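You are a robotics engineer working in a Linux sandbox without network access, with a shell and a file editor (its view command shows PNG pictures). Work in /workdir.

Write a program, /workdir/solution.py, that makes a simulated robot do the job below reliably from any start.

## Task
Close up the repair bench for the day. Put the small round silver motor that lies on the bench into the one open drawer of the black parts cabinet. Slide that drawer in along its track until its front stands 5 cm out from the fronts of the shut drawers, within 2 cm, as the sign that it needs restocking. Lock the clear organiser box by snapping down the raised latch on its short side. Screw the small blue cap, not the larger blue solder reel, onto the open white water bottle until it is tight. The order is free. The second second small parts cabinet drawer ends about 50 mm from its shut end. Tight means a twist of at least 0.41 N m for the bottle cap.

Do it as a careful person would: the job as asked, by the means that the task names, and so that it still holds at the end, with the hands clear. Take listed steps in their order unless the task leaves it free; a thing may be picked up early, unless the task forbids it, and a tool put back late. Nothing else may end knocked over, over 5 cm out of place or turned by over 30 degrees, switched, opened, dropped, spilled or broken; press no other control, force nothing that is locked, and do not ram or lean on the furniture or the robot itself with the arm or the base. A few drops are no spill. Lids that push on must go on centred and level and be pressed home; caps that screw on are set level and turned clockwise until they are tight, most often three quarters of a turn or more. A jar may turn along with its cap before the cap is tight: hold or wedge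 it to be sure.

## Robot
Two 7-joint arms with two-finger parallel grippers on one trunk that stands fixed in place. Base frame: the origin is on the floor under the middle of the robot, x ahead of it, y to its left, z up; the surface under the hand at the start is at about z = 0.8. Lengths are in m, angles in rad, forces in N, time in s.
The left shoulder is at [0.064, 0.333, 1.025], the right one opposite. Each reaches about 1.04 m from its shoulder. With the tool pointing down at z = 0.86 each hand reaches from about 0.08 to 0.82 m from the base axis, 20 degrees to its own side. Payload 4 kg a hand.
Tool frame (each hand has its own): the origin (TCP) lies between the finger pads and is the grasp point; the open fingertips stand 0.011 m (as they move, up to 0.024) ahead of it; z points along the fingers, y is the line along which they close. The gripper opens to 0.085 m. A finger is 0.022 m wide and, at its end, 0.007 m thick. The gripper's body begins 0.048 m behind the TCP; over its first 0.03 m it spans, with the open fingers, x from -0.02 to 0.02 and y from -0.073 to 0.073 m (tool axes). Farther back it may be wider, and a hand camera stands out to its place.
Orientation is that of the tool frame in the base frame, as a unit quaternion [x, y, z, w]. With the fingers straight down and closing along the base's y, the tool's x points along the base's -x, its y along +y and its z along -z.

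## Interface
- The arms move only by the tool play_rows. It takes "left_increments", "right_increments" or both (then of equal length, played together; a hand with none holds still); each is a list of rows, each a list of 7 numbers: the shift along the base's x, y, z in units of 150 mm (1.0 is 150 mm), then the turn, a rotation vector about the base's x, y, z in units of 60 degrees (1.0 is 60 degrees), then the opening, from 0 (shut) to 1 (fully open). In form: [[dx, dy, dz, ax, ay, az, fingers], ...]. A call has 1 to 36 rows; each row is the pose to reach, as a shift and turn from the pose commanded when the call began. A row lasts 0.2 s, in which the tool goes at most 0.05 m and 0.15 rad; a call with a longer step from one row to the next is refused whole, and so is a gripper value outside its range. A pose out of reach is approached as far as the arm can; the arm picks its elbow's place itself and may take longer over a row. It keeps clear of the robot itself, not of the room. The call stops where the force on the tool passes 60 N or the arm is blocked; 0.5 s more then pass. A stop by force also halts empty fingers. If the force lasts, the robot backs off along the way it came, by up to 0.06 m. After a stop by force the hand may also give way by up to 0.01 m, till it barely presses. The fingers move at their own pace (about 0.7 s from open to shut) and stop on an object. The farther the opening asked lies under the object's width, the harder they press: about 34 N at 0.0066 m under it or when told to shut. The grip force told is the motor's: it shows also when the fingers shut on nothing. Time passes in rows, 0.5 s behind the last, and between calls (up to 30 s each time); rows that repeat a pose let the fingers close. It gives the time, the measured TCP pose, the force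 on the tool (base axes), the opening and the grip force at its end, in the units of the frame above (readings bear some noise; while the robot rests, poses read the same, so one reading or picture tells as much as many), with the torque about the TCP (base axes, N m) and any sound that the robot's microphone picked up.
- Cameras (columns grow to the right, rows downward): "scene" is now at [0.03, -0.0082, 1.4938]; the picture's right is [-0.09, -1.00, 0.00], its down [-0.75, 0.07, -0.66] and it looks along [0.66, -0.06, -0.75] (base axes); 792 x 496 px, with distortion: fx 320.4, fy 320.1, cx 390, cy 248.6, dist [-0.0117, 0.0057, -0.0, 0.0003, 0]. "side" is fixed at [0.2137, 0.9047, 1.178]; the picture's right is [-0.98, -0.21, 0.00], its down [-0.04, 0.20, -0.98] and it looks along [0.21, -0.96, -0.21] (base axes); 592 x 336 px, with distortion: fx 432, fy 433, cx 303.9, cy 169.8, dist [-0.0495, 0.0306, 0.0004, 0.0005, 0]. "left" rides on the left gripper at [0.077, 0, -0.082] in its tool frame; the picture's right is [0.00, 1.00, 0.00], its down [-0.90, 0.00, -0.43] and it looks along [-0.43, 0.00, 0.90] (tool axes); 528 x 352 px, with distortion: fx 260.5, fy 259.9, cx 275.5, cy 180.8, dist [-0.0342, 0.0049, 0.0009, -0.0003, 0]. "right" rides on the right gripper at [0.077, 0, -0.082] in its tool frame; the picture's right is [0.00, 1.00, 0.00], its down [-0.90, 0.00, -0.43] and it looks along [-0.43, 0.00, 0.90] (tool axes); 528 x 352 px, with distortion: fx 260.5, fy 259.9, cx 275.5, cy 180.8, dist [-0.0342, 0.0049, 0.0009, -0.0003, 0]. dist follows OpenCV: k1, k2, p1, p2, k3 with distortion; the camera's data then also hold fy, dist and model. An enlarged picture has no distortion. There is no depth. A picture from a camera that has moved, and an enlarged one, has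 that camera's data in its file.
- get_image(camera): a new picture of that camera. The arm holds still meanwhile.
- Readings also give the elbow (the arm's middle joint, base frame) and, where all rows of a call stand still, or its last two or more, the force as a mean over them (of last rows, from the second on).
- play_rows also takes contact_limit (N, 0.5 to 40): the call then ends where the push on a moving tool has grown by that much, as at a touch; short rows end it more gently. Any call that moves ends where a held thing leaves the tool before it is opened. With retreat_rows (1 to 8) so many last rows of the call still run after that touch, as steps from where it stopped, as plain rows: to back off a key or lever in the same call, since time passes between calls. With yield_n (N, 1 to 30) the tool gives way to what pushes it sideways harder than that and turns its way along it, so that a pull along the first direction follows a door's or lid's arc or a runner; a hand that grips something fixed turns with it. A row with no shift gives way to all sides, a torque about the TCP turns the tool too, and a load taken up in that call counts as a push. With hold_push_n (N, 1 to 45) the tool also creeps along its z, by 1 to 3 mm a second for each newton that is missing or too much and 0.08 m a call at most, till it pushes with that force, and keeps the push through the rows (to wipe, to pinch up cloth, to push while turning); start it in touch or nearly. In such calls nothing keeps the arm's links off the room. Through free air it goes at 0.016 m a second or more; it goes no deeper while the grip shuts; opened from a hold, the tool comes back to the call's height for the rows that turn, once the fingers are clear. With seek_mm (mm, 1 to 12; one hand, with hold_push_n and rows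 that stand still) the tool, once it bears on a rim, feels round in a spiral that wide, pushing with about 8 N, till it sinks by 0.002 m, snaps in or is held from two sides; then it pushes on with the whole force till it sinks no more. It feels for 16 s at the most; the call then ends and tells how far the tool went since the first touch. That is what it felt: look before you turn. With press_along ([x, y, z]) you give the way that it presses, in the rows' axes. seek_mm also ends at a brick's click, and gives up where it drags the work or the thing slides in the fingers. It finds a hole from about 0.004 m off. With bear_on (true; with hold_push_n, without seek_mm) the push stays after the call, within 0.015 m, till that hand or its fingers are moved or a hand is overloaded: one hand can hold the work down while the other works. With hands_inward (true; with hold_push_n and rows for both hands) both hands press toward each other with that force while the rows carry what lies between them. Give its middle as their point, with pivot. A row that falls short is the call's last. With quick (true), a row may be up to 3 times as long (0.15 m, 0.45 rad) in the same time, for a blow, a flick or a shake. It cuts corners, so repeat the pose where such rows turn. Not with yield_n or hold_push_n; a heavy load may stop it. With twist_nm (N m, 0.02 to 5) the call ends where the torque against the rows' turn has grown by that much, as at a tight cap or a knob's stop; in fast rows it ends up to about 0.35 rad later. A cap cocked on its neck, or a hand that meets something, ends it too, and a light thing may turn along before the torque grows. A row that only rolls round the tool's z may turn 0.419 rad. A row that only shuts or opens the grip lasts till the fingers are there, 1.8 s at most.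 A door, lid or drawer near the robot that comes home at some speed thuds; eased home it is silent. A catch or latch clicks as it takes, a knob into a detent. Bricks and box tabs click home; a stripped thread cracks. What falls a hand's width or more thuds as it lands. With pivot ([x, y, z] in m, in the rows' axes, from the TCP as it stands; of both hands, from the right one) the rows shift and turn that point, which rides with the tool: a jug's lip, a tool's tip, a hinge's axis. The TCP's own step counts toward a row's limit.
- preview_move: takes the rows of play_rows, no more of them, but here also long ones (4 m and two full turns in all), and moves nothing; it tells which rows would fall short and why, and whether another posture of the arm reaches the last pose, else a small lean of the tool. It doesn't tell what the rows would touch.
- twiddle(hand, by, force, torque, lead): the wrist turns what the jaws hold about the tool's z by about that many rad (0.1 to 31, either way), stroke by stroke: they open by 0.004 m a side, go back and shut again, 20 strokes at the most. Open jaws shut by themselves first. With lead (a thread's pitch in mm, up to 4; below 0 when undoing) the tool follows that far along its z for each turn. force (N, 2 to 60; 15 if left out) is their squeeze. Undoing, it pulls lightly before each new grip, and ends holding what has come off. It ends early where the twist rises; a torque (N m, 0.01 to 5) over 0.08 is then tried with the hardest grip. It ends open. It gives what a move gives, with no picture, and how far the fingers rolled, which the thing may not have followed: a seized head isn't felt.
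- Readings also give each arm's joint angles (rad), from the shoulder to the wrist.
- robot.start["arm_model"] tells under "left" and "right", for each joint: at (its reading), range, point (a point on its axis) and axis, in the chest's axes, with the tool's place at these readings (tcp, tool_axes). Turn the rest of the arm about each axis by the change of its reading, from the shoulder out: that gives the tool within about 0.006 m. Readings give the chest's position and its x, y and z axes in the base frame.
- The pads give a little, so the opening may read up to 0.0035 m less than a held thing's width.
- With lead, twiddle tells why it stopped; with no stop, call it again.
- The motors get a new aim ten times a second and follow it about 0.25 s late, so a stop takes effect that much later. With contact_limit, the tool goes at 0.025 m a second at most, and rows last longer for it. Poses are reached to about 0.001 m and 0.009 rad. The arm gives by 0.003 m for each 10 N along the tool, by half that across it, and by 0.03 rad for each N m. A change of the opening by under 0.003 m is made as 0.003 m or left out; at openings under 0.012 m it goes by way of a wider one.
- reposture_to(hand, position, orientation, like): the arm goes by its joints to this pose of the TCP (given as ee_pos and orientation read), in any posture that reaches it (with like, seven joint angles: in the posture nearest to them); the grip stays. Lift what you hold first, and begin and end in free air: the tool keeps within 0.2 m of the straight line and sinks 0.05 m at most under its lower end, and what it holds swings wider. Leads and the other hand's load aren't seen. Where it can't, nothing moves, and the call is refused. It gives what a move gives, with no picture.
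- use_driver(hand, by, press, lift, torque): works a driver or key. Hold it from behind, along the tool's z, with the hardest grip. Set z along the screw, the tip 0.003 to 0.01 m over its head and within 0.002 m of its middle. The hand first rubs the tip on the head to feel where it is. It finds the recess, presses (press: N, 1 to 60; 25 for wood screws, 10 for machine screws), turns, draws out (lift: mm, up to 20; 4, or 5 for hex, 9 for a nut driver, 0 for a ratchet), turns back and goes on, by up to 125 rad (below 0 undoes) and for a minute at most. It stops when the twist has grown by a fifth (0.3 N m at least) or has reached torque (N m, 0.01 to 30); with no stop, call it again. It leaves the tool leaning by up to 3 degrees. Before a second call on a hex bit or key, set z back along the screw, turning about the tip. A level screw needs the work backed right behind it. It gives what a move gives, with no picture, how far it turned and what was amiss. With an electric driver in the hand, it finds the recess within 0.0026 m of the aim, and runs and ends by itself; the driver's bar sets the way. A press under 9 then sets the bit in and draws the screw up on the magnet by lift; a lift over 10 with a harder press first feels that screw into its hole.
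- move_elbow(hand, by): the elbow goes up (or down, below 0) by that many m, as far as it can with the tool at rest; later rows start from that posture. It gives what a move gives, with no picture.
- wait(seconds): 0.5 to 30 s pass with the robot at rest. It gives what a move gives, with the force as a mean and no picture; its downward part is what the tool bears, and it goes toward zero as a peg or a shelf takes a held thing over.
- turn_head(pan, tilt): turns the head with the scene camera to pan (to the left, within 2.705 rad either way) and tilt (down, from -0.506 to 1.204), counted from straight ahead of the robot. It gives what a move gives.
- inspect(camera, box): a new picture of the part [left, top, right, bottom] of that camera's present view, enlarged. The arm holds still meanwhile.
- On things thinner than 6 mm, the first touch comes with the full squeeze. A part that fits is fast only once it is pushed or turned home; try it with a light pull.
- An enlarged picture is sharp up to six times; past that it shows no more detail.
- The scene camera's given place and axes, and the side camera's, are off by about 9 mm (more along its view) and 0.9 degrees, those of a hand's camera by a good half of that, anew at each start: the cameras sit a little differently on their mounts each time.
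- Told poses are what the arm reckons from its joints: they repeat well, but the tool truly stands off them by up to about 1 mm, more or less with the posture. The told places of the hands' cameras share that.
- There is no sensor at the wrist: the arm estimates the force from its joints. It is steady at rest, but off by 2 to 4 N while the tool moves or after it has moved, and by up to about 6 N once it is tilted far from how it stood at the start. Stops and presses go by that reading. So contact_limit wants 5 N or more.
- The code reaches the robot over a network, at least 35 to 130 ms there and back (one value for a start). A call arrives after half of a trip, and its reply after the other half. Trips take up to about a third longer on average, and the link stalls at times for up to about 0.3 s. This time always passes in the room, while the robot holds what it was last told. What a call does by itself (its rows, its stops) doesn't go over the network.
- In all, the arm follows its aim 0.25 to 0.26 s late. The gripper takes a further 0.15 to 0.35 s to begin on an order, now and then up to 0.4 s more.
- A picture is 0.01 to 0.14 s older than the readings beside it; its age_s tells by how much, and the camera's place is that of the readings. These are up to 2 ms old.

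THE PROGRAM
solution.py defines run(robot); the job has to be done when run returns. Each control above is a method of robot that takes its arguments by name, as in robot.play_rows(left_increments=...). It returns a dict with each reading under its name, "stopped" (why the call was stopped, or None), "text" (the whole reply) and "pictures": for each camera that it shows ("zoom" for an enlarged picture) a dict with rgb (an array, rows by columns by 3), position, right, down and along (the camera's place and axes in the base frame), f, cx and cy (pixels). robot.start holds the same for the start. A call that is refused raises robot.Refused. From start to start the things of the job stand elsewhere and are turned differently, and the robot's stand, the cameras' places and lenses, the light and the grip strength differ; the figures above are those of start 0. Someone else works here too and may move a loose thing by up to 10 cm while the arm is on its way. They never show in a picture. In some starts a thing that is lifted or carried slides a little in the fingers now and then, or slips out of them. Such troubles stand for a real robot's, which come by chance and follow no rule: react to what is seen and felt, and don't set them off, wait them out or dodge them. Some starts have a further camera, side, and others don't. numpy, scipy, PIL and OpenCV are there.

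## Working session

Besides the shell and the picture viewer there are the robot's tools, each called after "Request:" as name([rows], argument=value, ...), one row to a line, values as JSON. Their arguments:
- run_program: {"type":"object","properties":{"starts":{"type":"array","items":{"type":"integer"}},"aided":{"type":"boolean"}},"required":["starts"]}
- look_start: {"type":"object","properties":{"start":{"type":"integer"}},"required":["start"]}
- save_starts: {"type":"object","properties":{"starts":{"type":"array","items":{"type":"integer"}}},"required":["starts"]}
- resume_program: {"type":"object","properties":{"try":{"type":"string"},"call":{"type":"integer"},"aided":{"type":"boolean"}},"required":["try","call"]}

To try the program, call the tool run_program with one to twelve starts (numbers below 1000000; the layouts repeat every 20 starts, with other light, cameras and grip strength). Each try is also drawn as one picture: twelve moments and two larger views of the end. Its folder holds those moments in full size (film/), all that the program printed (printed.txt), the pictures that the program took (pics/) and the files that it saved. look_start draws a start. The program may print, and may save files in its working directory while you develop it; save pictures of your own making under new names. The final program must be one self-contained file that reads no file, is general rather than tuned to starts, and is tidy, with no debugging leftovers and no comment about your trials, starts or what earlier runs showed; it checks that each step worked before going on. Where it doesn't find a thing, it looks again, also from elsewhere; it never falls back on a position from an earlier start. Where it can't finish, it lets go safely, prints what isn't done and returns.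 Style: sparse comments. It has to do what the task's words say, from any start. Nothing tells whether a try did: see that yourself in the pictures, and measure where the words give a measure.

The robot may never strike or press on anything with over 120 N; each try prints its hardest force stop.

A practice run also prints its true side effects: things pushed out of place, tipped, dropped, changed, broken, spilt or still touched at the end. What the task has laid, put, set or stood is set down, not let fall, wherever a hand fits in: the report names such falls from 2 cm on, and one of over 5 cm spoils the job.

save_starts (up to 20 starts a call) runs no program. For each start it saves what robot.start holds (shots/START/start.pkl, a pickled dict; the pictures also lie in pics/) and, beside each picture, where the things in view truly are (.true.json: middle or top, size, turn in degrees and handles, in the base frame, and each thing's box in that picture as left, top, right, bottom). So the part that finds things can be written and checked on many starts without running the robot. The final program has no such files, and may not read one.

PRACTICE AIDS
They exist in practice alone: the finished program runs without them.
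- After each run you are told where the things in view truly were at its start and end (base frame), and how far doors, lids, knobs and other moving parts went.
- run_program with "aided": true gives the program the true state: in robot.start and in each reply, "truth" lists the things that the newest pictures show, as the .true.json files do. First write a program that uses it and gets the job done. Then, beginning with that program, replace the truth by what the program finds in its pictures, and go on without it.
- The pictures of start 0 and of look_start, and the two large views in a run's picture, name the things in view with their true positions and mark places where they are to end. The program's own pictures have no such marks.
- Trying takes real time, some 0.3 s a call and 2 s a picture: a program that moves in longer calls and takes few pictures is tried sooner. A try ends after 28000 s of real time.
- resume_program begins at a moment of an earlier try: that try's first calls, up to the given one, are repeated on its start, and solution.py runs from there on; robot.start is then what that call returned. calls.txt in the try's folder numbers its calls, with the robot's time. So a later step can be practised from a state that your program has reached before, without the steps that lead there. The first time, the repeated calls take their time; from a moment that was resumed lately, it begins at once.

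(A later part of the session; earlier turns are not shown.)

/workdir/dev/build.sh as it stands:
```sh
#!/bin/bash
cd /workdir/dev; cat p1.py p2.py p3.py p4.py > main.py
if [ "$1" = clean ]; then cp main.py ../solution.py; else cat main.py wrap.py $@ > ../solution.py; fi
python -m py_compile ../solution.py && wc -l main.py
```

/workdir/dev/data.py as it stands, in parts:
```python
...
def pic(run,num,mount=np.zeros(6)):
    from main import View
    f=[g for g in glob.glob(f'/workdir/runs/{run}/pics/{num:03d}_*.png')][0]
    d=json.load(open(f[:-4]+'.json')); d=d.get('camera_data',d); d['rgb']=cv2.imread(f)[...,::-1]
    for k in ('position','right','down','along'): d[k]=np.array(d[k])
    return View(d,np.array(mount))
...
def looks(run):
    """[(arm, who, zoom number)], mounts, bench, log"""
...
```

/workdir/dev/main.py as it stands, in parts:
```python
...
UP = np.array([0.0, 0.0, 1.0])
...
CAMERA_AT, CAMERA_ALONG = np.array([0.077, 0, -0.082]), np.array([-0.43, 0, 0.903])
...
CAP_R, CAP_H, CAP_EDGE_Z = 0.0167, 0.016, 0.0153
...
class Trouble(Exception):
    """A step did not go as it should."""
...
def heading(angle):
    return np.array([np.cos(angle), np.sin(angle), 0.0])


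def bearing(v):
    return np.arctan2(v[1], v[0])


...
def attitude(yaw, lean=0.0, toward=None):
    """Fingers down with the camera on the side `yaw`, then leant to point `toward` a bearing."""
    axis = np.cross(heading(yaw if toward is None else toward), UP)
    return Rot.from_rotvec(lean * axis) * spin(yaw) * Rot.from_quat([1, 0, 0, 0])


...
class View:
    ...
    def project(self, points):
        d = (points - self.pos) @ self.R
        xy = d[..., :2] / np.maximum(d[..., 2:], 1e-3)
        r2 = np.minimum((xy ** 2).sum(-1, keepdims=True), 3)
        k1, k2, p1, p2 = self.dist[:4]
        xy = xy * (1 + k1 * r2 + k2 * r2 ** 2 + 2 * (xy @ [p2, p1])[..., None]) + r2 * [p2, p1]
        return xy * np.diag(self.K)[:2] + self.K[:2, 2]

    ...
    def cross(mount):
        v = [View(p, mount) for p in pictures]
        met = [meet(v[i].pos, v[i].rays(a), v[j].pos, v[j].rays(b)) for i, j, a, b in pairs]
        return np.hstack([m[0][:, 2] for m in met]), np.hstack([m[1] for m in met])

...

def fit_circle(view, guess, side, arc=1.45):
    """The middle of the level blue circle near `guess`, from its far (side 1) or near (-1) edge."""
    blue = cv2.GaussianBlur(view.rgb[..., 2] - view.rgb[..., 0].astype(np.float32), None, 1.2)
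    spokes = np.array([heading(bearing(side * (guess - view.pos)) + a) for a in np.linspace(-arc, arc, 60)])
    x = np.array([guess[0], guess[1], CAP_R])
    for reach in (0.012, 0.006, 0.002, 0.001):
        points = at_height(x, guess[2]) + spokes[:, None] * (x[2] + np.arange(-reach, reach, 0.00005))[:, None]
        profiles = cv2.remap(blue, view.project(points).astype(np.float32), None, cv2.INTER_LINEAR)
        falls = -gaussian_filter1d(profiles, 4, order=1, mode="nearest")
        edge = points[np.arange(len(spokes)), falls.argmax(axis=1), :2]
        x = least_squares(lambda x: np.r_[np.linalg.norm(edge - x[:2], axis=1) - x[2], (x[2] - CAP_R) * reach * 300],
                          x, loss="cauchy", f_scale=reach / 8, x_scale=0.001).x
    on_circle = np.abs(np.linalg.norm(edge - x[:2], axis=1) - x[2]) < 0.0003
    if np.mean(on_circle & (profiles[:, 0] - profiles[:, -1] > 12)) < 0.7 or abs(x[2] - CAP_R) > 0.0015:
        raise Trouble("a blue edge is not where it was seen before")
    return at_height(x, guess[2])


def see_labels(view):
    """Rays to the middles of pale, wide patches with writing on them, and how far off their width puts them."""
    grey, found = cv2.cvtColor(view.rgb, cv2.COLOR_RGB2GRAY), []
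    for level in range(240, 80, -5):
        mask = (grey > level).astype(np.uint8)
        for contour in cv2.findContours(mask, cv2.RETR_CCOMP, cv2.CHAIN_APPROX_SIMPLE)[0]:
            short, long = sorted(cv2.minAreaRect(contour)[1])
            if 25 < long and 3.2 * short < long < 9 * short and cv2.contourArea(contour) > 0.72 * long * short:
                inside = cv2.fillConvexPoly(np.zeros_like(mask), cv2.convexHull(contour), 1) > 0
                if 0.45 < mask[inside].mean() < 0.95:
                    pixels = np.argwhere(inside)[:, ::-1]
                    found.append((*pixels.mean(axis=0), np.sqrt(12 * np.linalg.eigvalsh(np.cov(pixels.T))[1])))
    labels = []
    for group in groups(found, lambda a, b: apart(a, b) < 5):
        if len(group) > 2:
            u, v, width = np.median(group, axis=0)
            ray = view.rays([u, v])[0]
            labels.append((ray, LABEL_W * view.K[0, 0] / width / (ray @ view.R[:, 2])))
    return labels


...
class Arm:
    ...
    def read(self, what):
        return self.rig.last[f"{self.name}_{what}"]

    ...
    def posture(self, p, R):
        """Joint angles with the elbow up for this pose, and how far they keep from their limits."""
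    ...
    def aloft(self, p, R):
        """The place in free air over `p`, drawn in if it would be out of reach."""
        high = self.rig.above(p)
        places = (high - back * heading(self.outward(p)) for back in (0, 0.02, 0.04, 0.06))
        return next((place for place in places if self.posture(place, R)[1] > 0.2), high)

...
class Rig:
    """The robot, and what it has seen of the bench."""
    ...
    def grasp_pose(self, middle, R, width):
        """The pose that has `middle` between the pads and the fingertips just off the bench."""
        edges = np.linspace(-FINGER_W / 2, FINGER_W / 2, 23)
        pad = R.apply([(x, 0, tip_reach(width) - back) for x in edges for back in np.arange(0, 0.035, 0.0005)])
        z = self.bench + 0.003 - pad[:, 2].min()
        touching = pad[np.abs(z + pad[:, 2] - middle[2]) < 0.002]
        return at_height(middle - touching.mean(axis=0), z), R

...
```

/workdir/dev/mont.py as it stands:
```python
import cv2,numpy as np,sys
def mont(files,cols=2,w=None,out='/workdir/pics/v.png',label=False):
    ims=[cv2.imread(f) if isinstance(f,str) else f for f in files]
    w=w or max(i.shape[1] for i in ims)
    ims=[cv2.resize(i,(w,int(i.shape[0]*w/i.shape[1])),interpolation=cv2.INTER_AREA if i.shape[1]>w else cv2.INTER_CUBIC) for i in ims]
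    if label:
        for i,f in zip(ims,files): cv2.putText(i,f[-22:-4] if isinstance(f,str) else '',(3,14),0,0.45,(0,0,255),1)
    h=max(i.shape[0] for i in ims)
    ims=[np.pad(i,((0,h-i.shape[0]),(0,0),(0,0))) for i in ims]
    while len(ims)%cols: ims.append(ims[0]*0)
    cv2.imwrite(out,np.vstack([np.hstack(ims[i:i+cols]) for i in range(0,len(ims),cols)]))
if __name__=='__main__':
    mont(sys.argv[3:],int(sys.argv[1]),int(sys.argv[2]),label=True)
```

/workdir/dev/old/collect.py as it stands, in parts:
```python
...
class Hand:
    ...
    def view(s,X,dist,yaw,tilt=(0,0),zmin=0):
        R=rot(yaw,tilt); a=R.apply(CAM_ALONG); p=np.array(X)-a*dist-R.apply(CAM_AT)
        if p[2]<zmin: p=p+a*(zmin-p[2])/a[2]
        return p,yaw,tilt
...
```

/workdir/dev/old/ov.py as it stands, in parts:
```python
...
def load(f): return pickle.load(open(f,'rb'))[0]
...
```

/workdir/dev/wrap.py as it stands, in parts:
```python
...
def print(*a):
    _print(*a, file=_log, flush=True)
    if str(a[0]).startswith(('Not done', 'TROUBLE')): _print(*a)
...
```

Request:
run_program(starts=[62,61,65], aided=true)

```text
start 62: the program ran to its end; ended at 766 s after 438 calls; force stops 0; side effects: none; picture: runs/022_start62/film.png
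truly, at the start (base frame, m): rumble motor middle [0.465, -0.201, 0.81], turned 159.0 degrees; second second small parts cabinet drawer inside top [0.837, -0.232, 0.958], turned -90.0 degrees; second second small parts cabinet drawer middle [0.835, -0.232, 0.975], slid to 0.1248 (shut 0.0, open 0.125); organiser latch middle [0.647, 0.365, 0.845], turned to 80.0 degrees (shut 0.0, open 80.0); water bottle middle [0.413, 0.336, 0.914], turned 168.0 degrees; bottle cap middle [0.37, 0.01, 0.808], turned -90.0 degrees
truly, at the end (base frame, m): rumble motor middle [0.47, -0.203, 0.814], turned 23.0 degrees; second second small parts cabinet drawer inside top [0.837, -0.232, 0.958], turned -90.0 degrees; second second small parts cabinet drawer middle [0.835, -0.232, 0.975], slid to 0.1248 (shut 0.0, open 0.125); organiser latch middle [0.647, 0.365, 0.845], turned to 80.0 degrees (shut 0.0, open 80.0); water bottle middle [0.412, 0.336, 0.914], turned 167.0 degrees; bottle cap middle [0.412, 0.336, 1.024], turned 143.0 degrees; spray bottle trigger middle [0.665, -0.388, 1.025], turned to -0.0 degrees (shut 0.0, open 20.0); flex film bag middle [0.609, 0.532, 0.841], its own corners [[0.584, 0.569, 0.842], [0.588, 0.492, 0.837], [0.627, 0.502, 0.842], [0.636, 0.566, 0.841]], 100% lying open; compartment divider middle [0.59, 0.557, 0.821], turned -90.0 degrees; flex film bag middle [0.616, 0.523, 0.84], its own corners [[0.581, 0.574, 0.841], [0.584, 0.477, 0.835], [0.648, 0.474, 0.841], [0.652, 0.567, 0.837]], 100% lying open; direction pad middle [0.577, 0.602, 0.806], turned -90.0 degrees; direction pad middle [0.594, 0.576, 0.806], turned -65.0 degrees; organiser lid middle [0.637, 0.497, 0.849], turned to -0.0 degrees (shut 0.0, open 185.0); compartment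 divider middle [0.59, 0.441, 0.821], turned -90.0 degrees; repair ticket middle [0.55, -0.43, 0.8], turned -90.0 degrees; spray bottle middle [0.665, -0.425, 0.935], turned -90.0 degrees
truly, parts that move: second second small parts cabinet drawer slides from 0 (shut) to 125 (open) mm: 124.8 at the start, 124.8 to 124.8 on the way, 124.8 at the end; organiser latch turns from 0 (shut) to 80 (open) degrees: 80 at the start, 80 to 80 on the way, 80 at the end; spray bottle trigger turns from 0 (shut) to 20 (open) degrees: -0 at the start, -0 to -0 on the way, -0 at the end; organiser lid turns from 0 (shut) to 185 (open) degrees: -0 at the start, -0 to -0 on the way, -0 at the end
TROUBLE the cap has slid in the fingers ['cap_bottle:1063', 'start_cap:998']
TROUBLE the cap has slid in the fingers ['cap_bottle:1063', 'start_cap:998']
TROUBLE the cap has slid in the fingers ['cap_bottle:1063', 'start_cap:998']

start 61: the program crashed; ended at 555 s after 351 calls; force stops 0; side effects: none; picture: runs/022_start61/film.png
truly, at the start (base frame, m): rumble motor middle [0.423, -0.067, 0.81], turned -151.0 degrees; second second small parts cabinet drawer inside top [0.787, -0.232, 0.958], turned -90.0 degrees; second second small parts cabinet drawer middle [0.785, -0.232, 0.975], slid to 0.1248 (shut 0.0, open 0.125); water bottle middle [0.555, 0.224, 0.914], turned -167.0 degrees; bottle cap middle [0.32, 0.01, 0.808], turned -90.0 degrees; spray bottle trigger middle [0.615, -0.388, 1.025], turned to -0.0 degrees (shut 0.0, open 20.0); circuit board middle [0.53, -0.04, 0.809], turned -90.0 degrees; rear cover middle [0.53, -0.18, 0.808], turned -101.0 degrees
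truly, at the end (base frame, m): rumble motor middle [0.423, -0.067, 0.81], turned -151.0 degrees; second second small parts cabinet drawer inside top [0.787, -0.232, 0.958], turned -90.0 degrees; second second small parts cabinet drawer middle [0.785, -0.232, 0.975], slid to 0.1248 (shut 0.0, open 0.125); organiser latch middle [0.597, 0.365, 0.845], turned to 80.0 degrees (shut 0.0, open 80.0); water bottle middle [0.557, 0.232, 0.914], turned -168.0 degrees; flex film bag middle [0.559, 0.532, 0.841], its own corners [[0.534, 0.569, 0.842], [0.538, 0.492, 0.837], [0.577, 0.502, 0.842], [0.586, 0.566, 0.841]], 100% lying open; flex film bag middle [0.566, 0.523, 0.84], its own corners [[0.531, 0.574, 0.841], [0.534, 0.477, 0.835], [0.598, 0.474, 0.841], [0.602, 0.567, 0.837]], 100% lying open; direction pad middle [0.527, 0.602, 0.806], turned -90.0 degrees; organiser lid middle [0.587, 0.497, 0.849], turned to -0.0 degrees (shut 0.0, open 185.0); direction pad middle [0.544, 0.576, 0.806], turned -65.0 degrees; compartment divider middle [0.54, 0.441, 0.821], turned -90.0 degrees; boot-shaped trigger middle [0.58, 0.483, 0.824], turned -90.0 degrees; glossy ribbed trigger middle [0.58, 0.457, 0.834], turned -90.0 degrees; pointed trigger middle [0.58, 0.467, 0.825], turned -89.0 degrees; oval trigger middle [0.589, 0.474, 0.824], turned -90.0 degrees; round four-way contact pad middle [0.548, 0.457, 0.803], turned -90.0 degrees
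truly, parts that move: second second small parts cabinet drawer slides from 0 (shut) to 125 (open) mm: 124.8 at the start, 124.8 to 124.8 on the way, 124.8 at the end; spray bottle trigger turns from 0 (shut) to 20 (open) degrees: -0 at the start, -0 to -0 on the way, -0 at the end; organiser latch turns from 0 (shut) to 80 (open) degrees: 80 at the start, 80 to 80 on the way, 80 at the end; organiser lid turns from 0 (shut) to 185 (open) degrees: -0 at the start, -0 to -0 on the way, -0 at the end
TROUBLE the left hand was stopped on its way ['cap_bottle:1063', 'start_cap:992', 'pick_cap:960', 'ready_cap:952', 'tip_cap:929', 'move:506']
TROUBLE the left hand was stopped on its way ['cap_bottle:1063', 'start_cap:992', 'pick_cap:960', 'ready_cap:952', 'tip_cap:929', 'move:506']
TROUBLE the left hand was stopped on its way ['cap_bottle:1063', 'start_cap:991', 'centre_on_neck:976', 'locate:679', 'guesses:670', 'surveys:654', 'park:553', 'travel:537', 'rise:531', 'move:506']
TROUBLE the left hand was stopped on its way ['cap_bottle:1063', 'start_cap:991', 'centre_on_neck:976', 'locate:679', 'guesses:670', 'surveys:654', 'park:553', 'travel:537', 'rise:531', 'move:506']
TROUBLE the left hand was stopped on its way ['cap_bottle:1063', 'start_cap:991', 'centre_on_neck:976', 'locate:679', 'guesses:670', 'surveys:654', 'park:553', 'travel:537', 'rise:531', 'move:506']
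TROUBLE the left hand was stopped on its way ['cap_bottle:1063', 'start_cap:991', 'centre_on_neck:976', 'locate:679', 'guesses:670', 'surveys:654', 'park:553', 'travel:537', 'rise:531', 'move:506']
Not done: cap (the left hand was stopped on its way).
Traceback (most recent call last):
  File "solution.py", line 1185, in run
    m = rig.locate(arm, MOTOR)[0]
        ~~~~~~~~~~^^^^^^^^^^^^
  File "solution.py", line 689, in locate
    raise Trouble(f"the {thing.name} was not found")
<run_path>.Trouble: the motor was not found

start 65: the program crashed; ended at 183 s after 90 calls; force stops 0; side effects: water bottle/cap is still touched; water bottle is still touched; picture: runs/022_start65/film.png
truly, at the start (base frame, m): rumble motor middle [0.401, -0.424, 0.81], turned -145.0 degrees; second second small parts cabinet drawer inside top [0.787, -0.282, 0.958], turned -90.0 degrees; second second small parts cabinet drawer middle [0.785, -0.282, 0.975], slid to 0.1248 (shut 0.0, open 0.125); organiser latch middle [0.597, 0.315, 0.845], turned to 80.0 degrees (shut 0.0, open 80.0); water bottle middle [0.491, 0.156, 0.914], turned -172.0 degrees; bottle cap middle [0.32, -0.04, 0.808], turned -90.0 degrees; spray bottle trigger middle [0.615, -0.438, 1.025], turned to -0.0 degrees (shut 0.0, open 20.0); circuit board middle [0.53, -0.09, 0.809], turned -90.0 degrees; rear cover middle [0.53, -0.23, 0.808], turned -101.0 degrees
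truly, at the end (base frame, m): rumble motor middle [0.401, -0.424, 0.81], turned -145.0 degrees; second second small parts cabinet drawer inside top [0.787, -0.282, 0.958], turned -90.0 degrees; second second small parts cabinet drawer middle [0.785, -0.282, 0.975], slid to 0.1248 (shut 0.0, open 0.125); organiser latch middle [0.597, 0.315, 0.845], turned to 80.0 degrees (shut 0.0, open 80.0); water bottle middle [0.49, 0.157, 0.914], turned -172.0 degrees; bottle cap middle [0.33, -0.041, 0.833], turned -31.0 degrees; circuit board middle [0.53, -0.09, 0.809], turned -90.0 degrees; circuit board middle [0.53, 0.04, 0.809], turned -82.0 degrees; rear cover middle [0.53, -0.23, 0.808], turned -101.0 degrees; spray bottle trigger middle [0.615, -0.438, 1.025], turned to -0.0 degrees (shut 0.0, open 20.0); solder reel middle [0.65, -0.13, 0.812], turned -90.0 degrees; iron cord middle [0.669, 0.026, 0.806]; cleaning brush middle [0.56, -0.32, 0.808], turned 0.0 degrees; rear cover middle [0.64, -0.23, 0.808], turned -90.0 degrees; brass wool middle [0.685, 0.066, 0.815], turned -70.0 degrees; tip cleaner holder middle [0.685, 0.066, 0.811], turned -70.0 degrees
truly, parts that move: second second small parts cabinet drawer slides from 0 (shut) to 125 (open) mm: 124.8 at the start, 124.8 to 124.8 on the way, 124.8 at the end; organiser latch turns from 0 (shut) to 80 (open) degrees: 80 at the start, 80 to 80 on the way, 80 at the end; spray bottle trigger turns from 0 (shut) to 20 (open) degrees: -0 at the start, -0 to -0 on the way, -0 at the end; organiser lid turns from 0 (shut) to 185 (open) degrees: -0 at the start, -0 to -0 on the way, -0 at the end; top second small parts cabinet drawer slides from 0 (shut) to 125 (open) mm: 0 at the start, 0 to 0 on the way, 0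 at the end
Traceback (most recent call last):
  File "solution.py", line 1182, in run
    tip_cap(rig, rig.locate(arm, CAP)[0]); arm.let_go()
    ~~~~~~~^^^^^^^^^^^^^^^^^^^^^^^^^^^^^^
  File "solution.py", line 932, in tip_cap
    arm.set_down(*end)
    ~~~~~~~~~~~~^^^^^^
  File "solution.py", line 577, in set_down
    self.move(p + 0.02 * UP, R)
    ~~~~~~~~~^^^^^^^^^^^^^^^^^^
  File "solution.py", line 506, in move
    raise Trouble(f"the {self.name} hand was stopped on its way")
<run_path>.Trouble: the left hand was stopped on its way
```

```bash
cd /workdir/runs; sed -n '6,200p' 022_start62/log.txt | grep -v "look \|neck" | cut -c1-210 | head -90
```

```text
   spot cap 0.90 [ 0.3647 -0.0025  0.8087] yaw None
   spot cap 1.00 [0.3694 0.01   0.8087] yaw None
   t=127 play_ l {'contact_limit': 10} p=[0.3618 0.0028 0.8256] w=0.0493 F=[3.1, 0.9, 0.0] Tz=0.31 q7=-2.449  
   t=136 play_ l {'contact_limit': 6} p=[0.3817 0.0223 0.8275] w=0.0333 F=[-0.9, 0.4, -3.1] Tz=0.02 q7=-0.976  
STEP cap_bottle t=144
   fit_circle [0.4122 0.3349 1.0122] guess [0.4124 0.3348 1.0122]
   fit_circle [0.4129 0.3367 1.0122] guess [0.4124 0.3348 1.0122]
   spot cap 0.90 [ 0.3647 -0.0025  0.8087] yaw None
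   spot cap 1.00 [0.3694 0.0087 0.8087] yaw 0.8
   roomiest [0.3694 0.0087 0.827 ] z [ 0.  0. -1.] x [0.6967 0.7174 0.    ] gap 0.197
   is_upright False
   clear_place [ 0.402  -0.052   0.8007]
   t=196 play_ l {'contact_limit': 10} p=[0.3695 0.0087 0.8265] w=0.0493 F=[1.4, 0.9, 1.2] Tz=-0.06 q7=-1.595  
   t=207 play_ l {'contact_limit': 6} p=[ 0.4018 -0.0523  0.826 ] w=0.0333 F=[0.9, 2.3, 0.4] Tz=-0.04 q7=-1.555  
   spot cap 1.00 [ 0.3976 -0.0473  0.8087] yaw 0.8
   roomiest [ 0.3976 -0.0473  0.827 ] z [ 0.  0. -1.] x [0.6967 0.7174 0.    ] gap 0.252
   is_upright False
   t=234 play_ l {'contact_limit': 10} p=[ 0.3855 -0.0594  0.8275] w=0.0501 F=[2.0, -0.4, 0.5] Tz=0.28 q7=0.953  
   t=243 play_ l {'contact_limit': 6} p=[ 0.4049 -0.0396  0.8264] w=0.0344 F=[0.9, 0.0, -2.5] Tz=-0.16 q7=2.229  
   spot cap 1.00 [ 0.3976 -0.046   0.8087] yaw None
   roomiest [ 0.3976 -0.046   0.827 ] z [ 0.  0. -1.] x [0.9886 0.1507 0.    ] gap 0.267
   is_upright False
   t=273 play_ l {'contact_limit': 10} p=[ 0.3895 -0.053   0.8263] w=0.0501 F=[2.7, -0.3, 1.6] Tz=0.24 q7=-2.313  
   t=282 play_ l {'contact_limit': 6} p=[ 0.4107 -0.0346  0.8275] w=0.0336 F=[2.3, 1.3, -1.7] Tz=-0.03 q7=-1.045  
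   spot cap 1.00 [ 0.395  -0.0447  0.8087] yaw 0.8
   roomiest [ 0.395  -0.0447  0.827 ] z [ 0.  0. -1.] x [0.6967 0.7174 0.    ] gap 0.250
   is_upright False
   t=310 play_ l {'contact_limit': 10} p=[ 0.3828 -0.0575  0.828 ] w=0.0493 F=[2.5, 0.5, 1.2] Tz=0.13 q7=0.937  
   t=319 play_ l {'contact_limit': 6} p=[ 0.4021 -0.0378  0.8264] w=0.0336 F=[0.1, 0.7, -2.7] Tz=0.13 q7=2.225  
   spot cap 1.00 [ 0.395  -0.046   0.8087] yaw None
   roomiest [ 0.395 -0.046  0.827] z [ 0.  0. -1.] x [0.9891 0.1469 0.    ] gap 0.267
   is_upright True
   fit_circle [ 0.3941 -0.0461  0.816 ] guess [ 0.395 -0.046  0.816]
   t=345 play_ l {'contact_limit': 10} p=[ 0.3939 -0.0461  0.827 ] w=0.0493 F=[0.8, 0.8, 0.7] Tz=-0.02 q7=-0.993  
   fit_circle [0.4099 0.3368 1.0907] guess [0.4124 0.3358 1.0907]
TROUBLE the cap has slid in the fingers ['cap_bottle:1063', 'start_cap:998']
   t=369 play_ l {'contact_limit': 6} p=[ 0.3931 -0.0465  0.8322] w=0.0333 F=[2.1, 1.0, 1.0] Tz=0.05 q7=-1.012  stopped in row 2 (left hand): the force on the tool changed by as much as was asked; the c
STEP cap_bottle t=381
   fit_circle [0.4124 0.3358 1.0122] guess [0.4114 0.3358 1.0122]
   fit_circle [0.4125 0.3361 1.0122] guess [0.4114 0.3358 1.0122]
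   spot cap 0.90 [ 0.3647 -0.0025  0.8087] yaw None
   spot cap 1.00 [ 0.3941 -0.0472  0.8087] yaw None
   roomiest [ 0.3941 -0.0472  0.827 ] z [ 0.  0. -1.] x [0.9896 0.1441 0.    ] gap 0.269
   is_upright True
   fit_circle [ 0.3937 -0.047   0.816 ] guess [ 0.3941 -0.0472  0.816 ]
   t=426 play_ l {'contact_limit': 10} p=[ 0.3937 -0.047   0.8269] w=0.0493 F=[4.0, -0.4, -2.3] Tz=-0.03 q7=-1.002  
   fit_circle [0.414  0.3341 1.0911] guess [0.4125 0.3358 1.0911]
TROUBLE the cap has slid in the fingers ['cap_bottle:1063', 'start_cap:998']
   t=449 play_ l {'contact_limit': 6} p=[ 0.3928 -0.0475  0.8263] w=0.0328 F=[1.1, 1.1, -0.5] Tz=-0.02 q7=-1.016  
STEP cap_bottle t=461
   fit_circle [0.4127 0.3359 1.0122] guess [0.4124 0.3359 1.0122]
   fit_circle [0.4125 0.3357 1.0122] guess [0.4124 0.3359 1.0122]
   spot cap 0.90 [ 0.3647 -0.0025  0.8087] yaw None
   spot cap 1.00 [ 0.3915 -0.0472  0.8087] yaw None
   roomiest [ 0.3915 -0.0472  0.827 ] z [ 0.  0. -1.] x [0.9901 0.1402 0.    ] gap 0.269
   is_upright True
   fit_circle [ 0.3909 -0.0475  0.816 ] guess [ 0.3915 -0.0472  0.816 ]
   t=507 play_ l {'contact_limit': 10} p=[ 0.3913 -0.0479  0.8275] w=0.0501 F=[2.6, 0.7, -0.8] Tz=0.0 q7=-0.986  
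   fit_circle [0.4087 0.3373 1.0915] guess [0.4132 0.335  1.0915]
TROUBLE the cap has slid in the fingers ['cap_bottle:1063', 'start_cap:998']
   t=530 play_ l {'contact_limit': 6} p=[ 0.3919 -0.0486  0.832 ] w=0.0333 F=[0.1, 1.3, -0.2] Tz=0.06 q7=-1.005  stopped in row 2 (left hand): the force on the tool changed by as much as was asked; the c
STEP cap_bottle t=542
   fit_circle [0.4125 0.3358 1.0122] guess [0.4114 0.3358 1.0122]
   fit_circle [0.4125 0.3362 1.0122] guess [0.4114 0.3358 1.0122]
   spot cap 0.90 [ 0.3647 -0.0025  0.8087] yaw None
   spot cap 1.00 [ 0.3928 -0.0485  0.8087] yaw None
   roomiest [ 0.3928 -0.0485  0.827 ] z [ 0.  0. -1.] x [0.9901 0.1405 0.    ] gap 0.270
   is_upright True
   fit_circle [ 0.3917 -0.0491  0.816 ] guess [ 0.3928 -0.0485  0.816 ]
   t=588 play_ l {'contact_limit': 10} p=[ 0.392  -0.0492  0.8269] w=0.0493 F=[1.9, 1.6, -1.2] Tz=-0.02 q7=-0.977  
   fit_circle [0.4127 0.3347 1.0908] guess [0.413  0.3353 1.0908]
   fit_circle [0.4125 0.3358 1.0122] guess [0.4125 0.336  1.0122]
   t=606 play_ l {'contact_limit': 6} p=[0.4129 0.3361 1.0456] w=0.0333 F=[1.5, 0.9, -0.4] Tz=-0.03 q7=-2.569  stopped in row 1 (left hand): the force on the tool changed by as much as was asked; the c
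   t=609 play_ l {'hold_push_n': 8} p=[0.4132 0.3362 1.0446] w=0.0333 F=[3.2, 2.2, 5.9] Tz=0.04 q7=-1.384  
   t=612 play_ l {'hold_push_n': 8} p=[0.4129 0.3364 1.0438] w=0.0333 F=[2.0, 1.5, 7.7] Tz=-0.03 q7=-0.192  
   spot capped bottle 0.99 [0.4129 0.3364 1.0287] yaw 0.0
   fit_circle [0.412  0.3361 1.0327] guess [0.4129 0.3364 1.0327]
   t=641 play_ r {'contact_limit': 10} p=[0.4127 0.3354 0.9688] w=0.0851 F=[0.2, 1.1, 1.1] Tz=-0.17 q7=-0.278  
   fit_circle [0.4113 0.3359 1.0327] guess [0.412  0.3361 1.0327]
   t=652 play_ l {'contact_limit': 10} p=[0.4117 0.3361 1.0418] w=0.0493 F=[1.5, -0.7, 0.1] Tz=0.06 q7=-2.581  
   t=655 wait l {} p=[0.4122 0.3362 1.0422] w=0.0333 F=[2.8, -0.6, -1.2] Tz=-0.03 q7=-2.583  
   t=660 play_ l {'twist_nm': 0.35, 'hold_push_n': 5} p=[0.4109 0.3361 1.0409] w=0.0333 F=[-0.9, 0.2, -1.0] Tz=-0.33 q7=-0.541  stopped in row 23 (left hand): the torque grew by the amount asked; the commanded 
   t=661 wait l {} p=[0.4111 0.336  1.0409] w=0.0333 F=[-1.2, 0.3, -1.3] Tz=-0.34 q7=-0.541  
   t=663 wait l {} p=[0.4114 0.3363 1.0408] w=0.0333 F=[2.6, -0.2, -1.8] Tz=0.45 q7=-0.51  
   t=665 wait l {} p=[0.4114 0.3364 1.0407] w=0.0336 F=[2.0, -2.0, -1.1] Tz=0.48 q7=-0.457  
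   t=667 wait l {} p=[0.4117 0.3367 1.0406] w=0.0333 F=[1.4, -0.2, -0.8] Tz=0.45 q7=-0.394  
   t=668 wait l {} p=[0.4115 0.3367 1.0407] w=0.0333 F=[3.6, -1.2, -0.6] Tz=0.54 q7=-0.33  
   t=670 wait l {} p=[0.4118 0.3365 1.0406] w=0.0333 F=[2.9, -1.5, -2.9] Tz=0.57 q7=-0.276  
   t=672 wait l {} p=[0.4116 0.3365 1.0406] w=0.0333 F=[3.4, -0.3, -2.5] Tz=0.72 q7=-0.216  
   t=673 wait l {} p=[0.4116 0.3365 1.0406] w=0.0333 F=[3.7, -0.2, -2.4] Tz=0.67 q7=-0.215  
```

```bash
cd /workdir/runs; sed -n '6,200p' 022_start61/log.txt | grep -v "look \|neck" | cut -c1-260 | head -50; echo; tail -5 022_start65/log.txt | cut -c1-260
```

```text
   spot cap 0.88 [0.3296 0.0183 0.8095] yaw None
   spot cap 1.00 [0.32   0.0087 0.8095] yaw None
   t=130 play_ l {'contact_limit': 10} p=[0.3119 0.0027 0.827 ] w=0.0491 F=[-1.7, 1.6, 3.4] Tz=-0.23 q7=-2.552  
   t=139 play_ l {'contact_limit': 6} p=[0.3332 0.0197 0.8278] w=0.0332 F=[-2.2, -0.1, 1.0] Tz=0.06 q7=-0.97  
   spot cap 0.88 [0.3296 0.0183 0.8095] yaw None
   spot cap 1.00 [0.32   0.0048 0.8095] yaw 0.6
   t=175 play_ l {'contact_limit': 10} p=[ 0.3052 -0.0052  0.8291] w=0.0491 F=[-0.9, 1.8, 1.3] Tz=-0.15 q7=0.808  
   t=184 play_ l {'contact_limit': 6} p=[0.3286 0.011  0.8285] w=0.034 F=[-0.3, -2.0, 3.9] Tz=-0.08 q7=2.382  stopped in row 2 (left hand): the force on the tool changed by as much as was asked; the c
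STEP cap_bottle t=192
   fit_circle [0.5592 0.231  1.013 ] guess [0.5588 0.2328 1.013 ]
   fit_circle [0.5564 0.233  1.013 ] guess [0.5588 0.2328 1.013 ]
   spot cap 0.88 [0.3296 0.0183 0.8095] yaw None
   spot cap 1.00 [0.3174 0.0048 0.8095] yaw None
   roomiest [0.3174 0.0048 0.8278] z [ 0.  0. -1.] x [0.9961 0.0882 0.    ] gap 0.198
   is_upright False
   clear_place [ 0.338  -0.192   0.8015]
   t=246 play_ l {'contact_limit': 10} p=[0.317  0.0049 0.8283] w=0.0491 F=[-1.4, -0.1, 1.2] Tz=-0.12 q7=-0.991  
   t=258 play_ l {'contact_limit': 6} p=[ 0.3382 -0.1915  0.8285] w=0.0332 F=[-1.1, -0.5, 1.9] Tz=0.02 q7=-1.557  
   spot cap 1.00 [ 0.3388 -0.1899  0.8095] yaw None
   roomiest [ 0.3388 -0.1899  0.8278] z [ 0.  0. -1.] x [ 0.9963 -0.0865  0.    ] gap 0.361
   is_upright False
TROUBLE the left hand was stopped on its way ['cap_bottle:1063', 'start_cap:992', 'pick_cap:960', 'ready_cap:952', 'tip_cap:929', 'move:506']
STEP cap_bottle t=294
   fit_circle [0.5577 0.2321 1.013 ] guess [0.5566 0.232  1.013 ]
   fit_circle [0.558  0.2317 1.013 ] guess [0.5566 0.232  1.013 ]
   spot cap 0.88 [0.3296 0.0183 0.8095] yaw None
   spot cap 0.00 [ 0.2043 -0.107   0.8095] yaw None NO
   spot cap 0.48 [0.8496 0.1951 0.8095] yaw None
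   spot cap 0.80 [ 0.3465 -0.1858  0.8095] yaw None
   spot cap 1.00 [ 0.3382 -0.1902  0.8095] yaw None
   roomiest [ 0.3382 -0.1902  0.8278] z [ 0.  0. -1.] x [ 0.9962 -0.0876  0.    ] gap 0.362
   is_upright False
   clear_place [ 0.338  -0.192   0.8015]
   t=365 play_ l {'contact_limit': 10} p=[ 0.3387 -0.1899  0.8281] w=0.0491 F=[0.1, -0.4, 4.7] Tz=0.0 q7=-0.981  
   t=378 play_ l {'contact_limit': 6} p=[ 0.3383 -0.1914  0.8285] w=0.0327 F=[-0.1, 0.8, 4.8] Tz=0.09 q7=-1.55  
   spot cap 1.00 [ 0.3375 -0.1899  0.8095] yaw None
   roomiest [ 0.3375 -0.1899  0.8278] z [ 0.  0. -1.] x [ 0.9961 -0.0885  0.    ] gap 0.362
   is_upright False
TROUBLE the left hand was stopped on its way ['cap_bottle:1063', 'start_cap:992', 'pick_cap:960', 'ready_cap:952', 'tip_cap:929', 'move:506']
STEP cap_bottle t=410
STEP cap_bottle t=429
STEP cap_bottle t=447
STEP cap_bottle t=465
Not done: cap (the left hand was stopped on its way).
   spot motor 0.47 [ 0.4362 -0.0597  0.8115] yaw 3.7
   spot motor 0.22 [0.6832 0.1197 0.8115] yaw 0.19
   spot motor 0.14 [ 0.7794 -0.0077  0.8115] yaw 3.51 NO
   spot motor 0.14 [ 0.7794 -0.0077  0.8115] yaw 3.51 NO
   spot motor 0.16 [ 0.7261 -0.0233  0.8115] yaw 0.19 NO
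   spot motor 0.16 [ 0.7261 -0.0233  0.8115] yaw 0.19 NO

   spot cap 0.98 [ 0.3179 -0.0272  0.8079] yaw None
   look left locate t=158.5
   spot bottle's neck 0.20 [0.4927 0.1572 1.0114] yaw 0.0
   spot cap 1.00 [ 0.3265 -0.0394  0.8079] yaw 0.6
   t=173 play_ l {'contact_limit': 10} p=[ 0.3123 -0.0492  0.8272] w=0.0491 F=[-0.4, 2.1, 0.4] Tz=-0.08 q7=0.89  
```

```bash
cd /workdir/dev; python - <<'E'
from data import *
L,m,b,log=looks('022_start62')
lines=[l for l in log.split('\n') if 'look ' in l or 'fit_circle' in l]
k=-1; sel=[]
for l in lines:
    if 'look ' in l: k+=1
    elif '1.09' in l: sel.append(L[k][2])
print(sel)
mont([glob.glob(f'/workdir/runs/022_start62/pics/{n:03d}_*.png')[0] for n in sel]+[glob.glob(f'/workdir/runs/022_start62/pics/{n-1:03d}_*.png')[0] for n in sel[2:]],2,600,label=True)
E
cat > t_flip.py <<'E'
from main import *
import pickle
class Rb: start=pickle.load(open('/workdir/shots/0/start.pkl','rb'))
rig=Rig(Rb); arm=rig.right
np.set_printoptions(precision=2,suppress=True,linewidth=170)
for c in ((0.38,-0.15),(0.32,-0.2),(0.44,-0.08),(0.32,-0.08)):
  for yaw in (1.3,1.57):
    c=np.array([*c[:2],0.808])
    p,R=rig.grasp_pose(c,attitude(yaw,0.95),0.033); half=Rot.from_rotvec(np.pi/2*(heading(yaw)-UP)/2**.5)
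    print(c,yaw,*['%s %.2f/%.2f'%(arm.posture(p,Q)[0][[3,5,6]],arm.posture(p,Q)[1],arm.posture(arm.aloft(p,Q),Q)[1]) for Q in (R,half*R,half.inv()*R,half*half*R)])
E
timeout 100 python t_flip.py
```

```text
[223, 271, 319, 367]
[ 0.38 -0.15  0.81] 1.3 [ 2.48  0.95 -2.97] 0.05/0.48 [2.63 0.87 1.94] -0.10/0.48 [ 2.31  0.83 -1.94] 0.22/0.05 [ 2.43  0.6  -0.3 ] 0.10/0.70
[ 0.38 -0.15  0.81] 1.57 [2.25 0.98 3.04] 0.02/0.51 [2.44 0.8  1.68] 0.09/0.61 [ 2.11  0.94 -2.09] 0.42/0.22 [ 2.27  0.69 -0.47] 0.26/0.59
[ 0.32 -0.2   0.81] 1.3 [ 2.59  0.89 -2.8 ] -0.05/0.41 [2.78 0.88 2.25] -0.25/0.41 [ 2.45  0.81 -1.77] 0.08/0.24 [ 2.6   0.62 -0.05] -0.07/0.59
[ 0.32 -0.2   0.81] 1.57 [ 2.38  0.94 -3.11] -0.05/0.36 [2.57 0.78 1.88] -0.04/0.52 [ 2.27  0.9  -1.94] 0.26/0.32 [ 2.44  0.68 -0.26] 0.09/0.47
[ 0.44 -0.08  0.81] 1.3 [2.32 0.94 3.11] -0.05/0.60 [2.43 0.77 1.68] 0.10/0.61 [ 2.13  0.82 -2.14] 0.40/-0.07 [ 2.22  0.55 -0.59] 0.31/0.85
[ 0.44 -0.08  0.81] 1.57 [2.09 0.98 2.86] 0.19/0.66 [2.25 0.76 1.46] 0.28/0.74 [ 1.92  0.96 -2.28] 0.61/0.04 [ 2.07  0.68 -0.72] 0.46/0.68
[ 0.32 -0.08  0.81] 1.3 [ 2.7   1.12 -2.65] -0.17/0.34 [2.82 1.16 2.08] -0.29/0.39 [ 2.51  0.8  -1.68] 0.02/-0.05 [ 2.59  0.6  -0.06] -0.06/0.60
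[ 0.32 -0.08  0.81] 1.57 [ 2.48  0.95 -2.97] 0.05/0.48 [2.64 0.87 1.95] -0.11/0.48 [ 2.31  0.83 -1.93] 0.22/0.07 [ 2.44  0.6  -0.29] 0.09/0.69
```

View /workdir/pics/v.png

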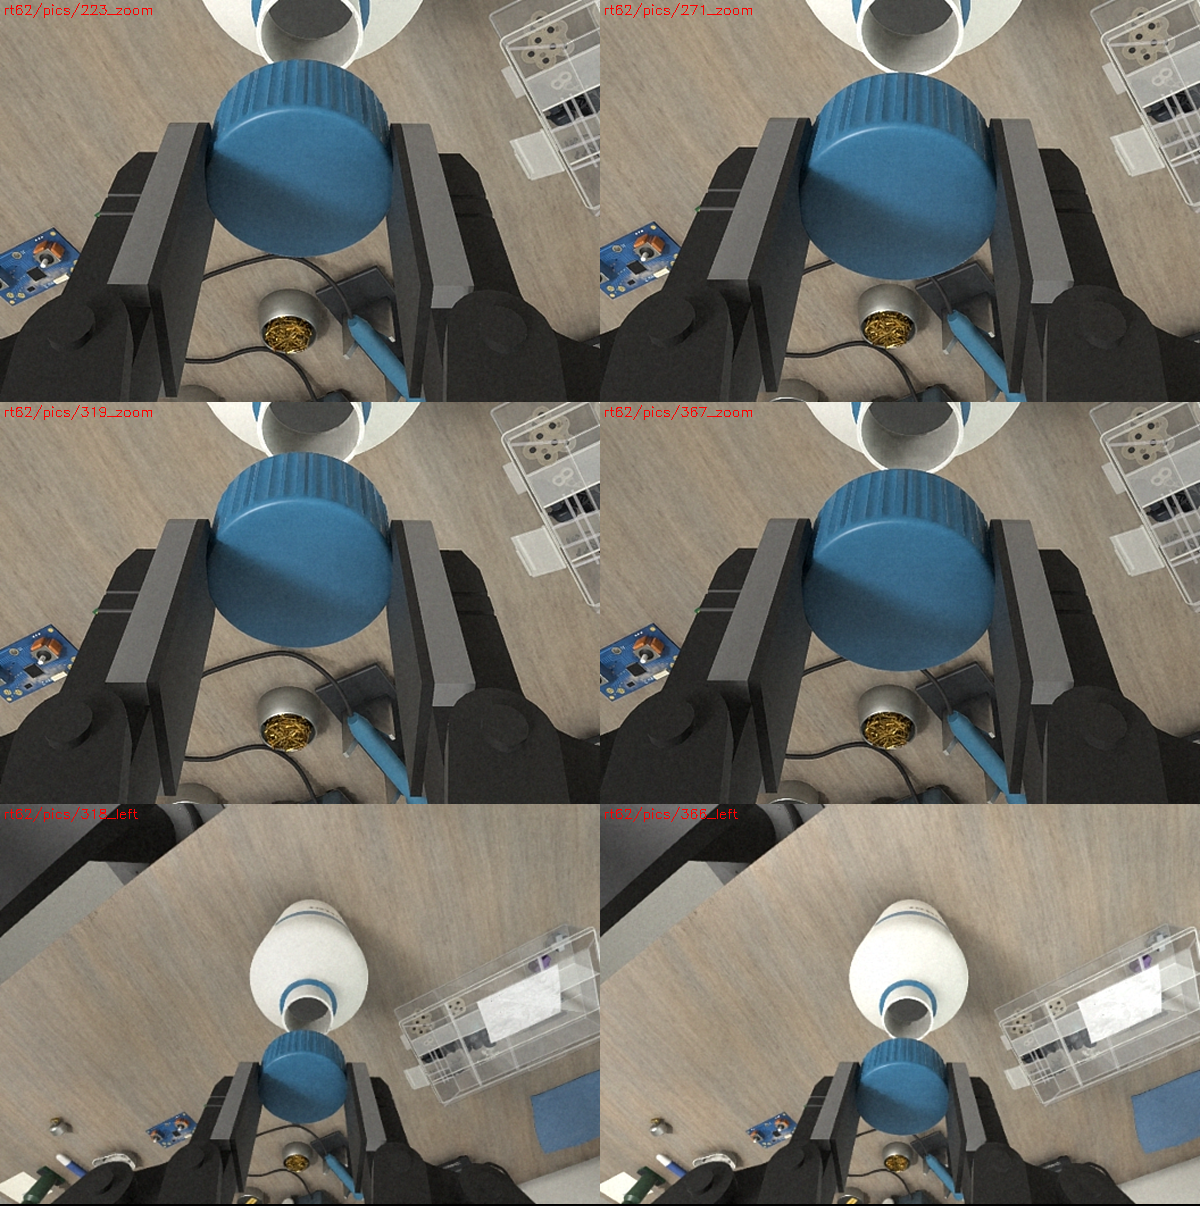

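```bash
cd /workdir/dev; ls ../runs/022_start62/pics | grep 223; python - <<'E'
s=open('p2.py').read()
a=s.index('def fit_circle'); b=s.index('def see_labels')
new='''def fit_outline(view, outline, firmness):
    """The offsets `x` that lay an outline on a blue thing's edge. `outline(x)` gives points and their outward ways."""
    blue = cv2.GaussianBlur(view.rgb[..., 2] - view.rgb[..., 0].astype(np.float32), None, 1.2)
    x = np.zeros(len(firmness))
    for reach in (0.012, 0.006, 0.002, 0.001):
        points, ways = outline(x)
        pixels = view.project(points[:, None] + ways[:, None] * np.arange(-reach, reach, 0.00005)[:, None])
        profiles = cv2.remap(blue, pixels.astype(np.float32), None, cv2.INTER_LINEAR)
        steepest = gaussian_filter1d(profiles, 4, order=1, mode="nearest").argmin(axis=1)
        edge = pixels[np.arange(len(pixels)), steepest]
        normals = (view.project(points + 0.001 * np.cross(ways, UP)) - view.project(points)) @ [[0, 1], [-1, 0]]
        normals *= 2 * reach / (normals * (pixels[:, -1] - pixels[:, 0])).sum(axis=1, keepdims=True)

        def misses(x):
            return ((view.project(outline(x)[0]) - edge) * normals).sum(axis=1)

        x = least_squares(lambda x: np.r_[misses(x), x * firmness * reach], x,
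                          loss="cauchy", f_scale=reach / 8, x_scale=0.001).x
    if np.mean((np.abs(misses(x)) < 0.0003) & (profiles[:, 0] - profiles[:, -1] > 12)) < 0.7:
        raise Trouble("a blue edge is not where it was seen before")
    return x


def fan(middle, half):
    return np.array([heading(middle + a) for a in np.linspace(-half, half, 60)])


def fit_circle(view, guess, side):
    """The middle of the level blue circle near `guess`, from its far (side 1) or near (-1) edge."""
    spokes = fan(bearing(side * (guess - view.pos)), 1.45)
    x, y, wider = fit_outline(view, lambda x: (guess + [x[0], x[1], 0] + spokes * (CAP_R + x[2]), spokes), [0, 0, 300])
    if abs(wider) > 0.0015:
        raise Trouble("a blue circle has not the size of the cap")
    return guess + [x, y, 0]


def fit_held_cap(view, middle, closing):
    """The middle of a cap that was taken level at `middle`, and how it has tilted about the closing line."""
    far = fan(bearing(middle - view.pos), 1.2)
    spokes = np.vstack([far, -far])
    edges = spokes * CAP_R + np.repeat([CAP_EDGE_Z - CAP_H / 2, -CAP_H / 2], len(far))[:, None] * UP

    def tilt(x):
        return Rot.from_rotvec(closing * x[3] / CAP_R)

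    x = fit_outline(view, lambda x: (middle + x[:3] + tilt(x).apply(edges), tilt(x).apply(spokes)), [30, 30, 30, 100])
    return middle + x[:3], tilt(x)


'''
open('p2.py','w').write(s[:a]+new+s[b:])
E
./build.sh; cat > t_held.py <<'E'
from data import *
from main import *
import importlib.util
np.set_printoptions(precision=1,suppress=True,linewidth=170)
CAM=Rot.from_matrix(np.array([[0,1,0],[-0.903,0,-0.43],[-0.43,0,0.903]]).T)
def tool(v0):
    R=Rot.from_matrix(v0.R)*CAM.inv(); return v0.pos-R.apply(CAMERA_AT),R
def test(run,n,m):
    p,R=tool(pic(run,n)); v=pic(run,n,m); mid=p+R.apply([0,0,0.0183])
    try:
        c,t=fit_held_cap(v,mid,R.apply([0,1,0])); print(run,n,R.inv().apply(c-mid)*1000,'tilt %.1f'%np.degrees(t.as_rotvec()@R.apply([0,1,0])),end=' | ')
    except Trouble as e: print(run,n,e,end=' | ')
L,m,b,log=looks('022_start62')
for n in (223,271,319,367): test('022_start62',n,m['left']); print()
for r in sorted(glob.glob('/workdir/runs/019*')):
    r=r.split('/')[-1]; L,m,b,log=looks(r)
    for a,w,n in L:
        if w in('pick_cap','start_cap'): test(r,n,m['left'])
    print()
E
timeout 300 python t_held.py
```

```text
223_zoom.json
223_zoom.png
1140 main.py
022_start62 223 [1.4 1.2 1.7] tilt 0.1 | 
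022_start62 271 [ 1.1  1.2 -4.2] tilt -0.8 | 
022_start62 319 [1.  1.2 3.7] tilt 0.1 | 
022_start62 367 [ 0.6  1.2 -1.7] tilt -0.3 | 
019_start47 225 [-1.3  0.7  1.1] tilt -0.2 | 019_start47 233 [-1.4  0.7  1.3] tilt -0.2 | 
019_start48 251 [-0.7  0.3  1.9] tilt -0.6 | 019_start48 258 [-0.8  0.4  2. ] tilt -0.3 | 
019_start49 241 [ 1.4  0.  -3.1] tilt -0.8 | 019_start49 249 [ 1.3  0.  -2.9] tilt -1.1 | 
019_start50 226 [-1.5  0.1 -0. ] tilt -1.0 | 019_start50 233 [-1.6  0.1  0.2] tilt -0.2 | 
019_start51 221 [ 0.4  0.7 -1.7] tilt -0.3 | 019_start51 228 [ 0.3  0.6 -1.4] tilt 0.2 | 
019_start52 234 [ 1.1  1.  -2.2] tilt -0.4 | 019_start52 276 [ 0.1  1.  -2.2] tilt -0.4 | 
019_start53 232 [ 0.9  0.5 -1.8] tilt -0.5 | 019_start53 240 [ 0.8  0.5 -1.6] tilt -0.1 | 
019_start54 226 [0.7 0.8 1.8] tilt -0.8 | 019_start54 233 [0.5 1.1 2.2] tilt 3.6 | 
```

```bash
cd /workdir/dev; cat x_seek.py; grep -v "look\|spot\|fit_" ../runs/020_start48/log.txt | cut -c1-200 | tail -32; grep calibrate ../runs/022_start62/log.txt ../runs/019_start4[79]/log.txt | awk '{print $1,$NF}'
```

```text
def run(robot):
    rig = Rig(robot); arm = rig.left
    get_ready(rig); rig.right.park()
    centre_on_neck(rig)
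    cap = rig.locate(arm, CAP)[0]; top = at_height(cap.at, rig.bench + CAP_H); seen = []
    for turn in (1.3, 1.3 - np.pi):
        arm.travel(top + HOVER * UP, attitude(arm.outward(top) + turn)); seen.append(rig.circle(arm, top, 1))
    print("BIAS in tool axes (seen - true)", arm.R.inv().apply(seen[1] - seen[0]) * 500)
    grasp_height = pick_cap(rig)
    for off in ((0, 0), (1, 0), (-1.5, 0), (0, 2), (-2, -2), (3, 0)):
        R = wound_back(arm, rig.bottle)
        arm.travel(rig.bottle + HOVER * UP, R)
        old = rig.bottle; rig.bottle = rig.circle(arm, rig.bottle, -1)
        print("OFF", off, "bottle moved", (rig.bottle - old) * 1000)
        on_rim = at_height(rig.bottle, rig.bench + RIM_Z + grasp_height) + np.array([*off, 0]) / 1000
        arm.settle(on_rim + 0.005 * UP, R)
        arm.slide(on_rim - 0.011 * UP, R, contact_limit=6)
        print("  contact", (arm.p - on_rim) * 1000)
        if arm.p[2] > on_rim[2] - 0.006:
            r = arm.play([(np.zeros(3), np.zeros(3))] * 5, hold_push_n=8, seek_mm=4)
            print("  after seek", (arm.p - at_height(rig.bottle, on_rim[2])) * 1000, r["text"][:330].replace("\n", " | "))
        arm.slide(arm.p + 0.03 * UP, contact_limit=6)
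        if arm.last_stopped(): break
Arm.last_stopped = lambda self: self.rig.last["stopped"]
../runs/022_start62/log.txt: 0.8004
../runs/022_start62/log.txt: 0.8011
../runs/019_start47/log.txt: 0.7995
../runs/019_start47/log.txt: 0.8043
../runs/019_start49/log.txt: 0.7960
../runs/019_start49/log.txt: 0.8010
```

```bash
cd /workdir/dev; tail -22 ../runs/020_start48/log.txt | cut -c1-260; ls ../runs/020_start48; tail -12 ../runs/020_start48/printed.txt | cut -c1-300; for f in ../runs/01[6-9]*/log.txt ../runs/02*/log.txt; do grep calibrate $f | awk '{printf "%s ", $NF}'; echo -n "; "; done
```

```text
calls.txt
film
film.png
log.txt
pics
printed.txt
solution.py
Traceback (most recent call last):
  File "solution.py", line 1026, in run
    _print(r["time"], r["right_ee_pos"], r["right_gripper_width"], [t for t in r["truth"] if "motor" in t["name"]])
           ~^^^^^^^^
KeyError: 'time'
0.8003 0.8013 ; 0.8002 0.8016 ; 0.7994 0.7985 ; 0.8000 0.8010 ; 0.7988 0.7984 ; 0.7990 0.8014 ; 0.7991 0.8003 ; 0.8010 0.8017 ; 0.7984 0.8004 ; 0.7994 0.8010 ; 0.8001 0.8018 ; 0.7979 0.8011 ; 0.7995 0.8043 ; 0.7988 0.8013 ; 0.7960 0.8010 ; 0.8012 0.7990 ; 0.8001 0.8004 ; 0.8004 0.7990 ; 0.7990 0.8007 ; 0.7995 0.8015 ; ; 0.8017 0.8021 ; 0.8003 0.8007 ; 0.7967 0.7994 ; 0.8006 0.8025 ; 0.8004 0.8011 ; 0.7993 0.8005 ; 
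```

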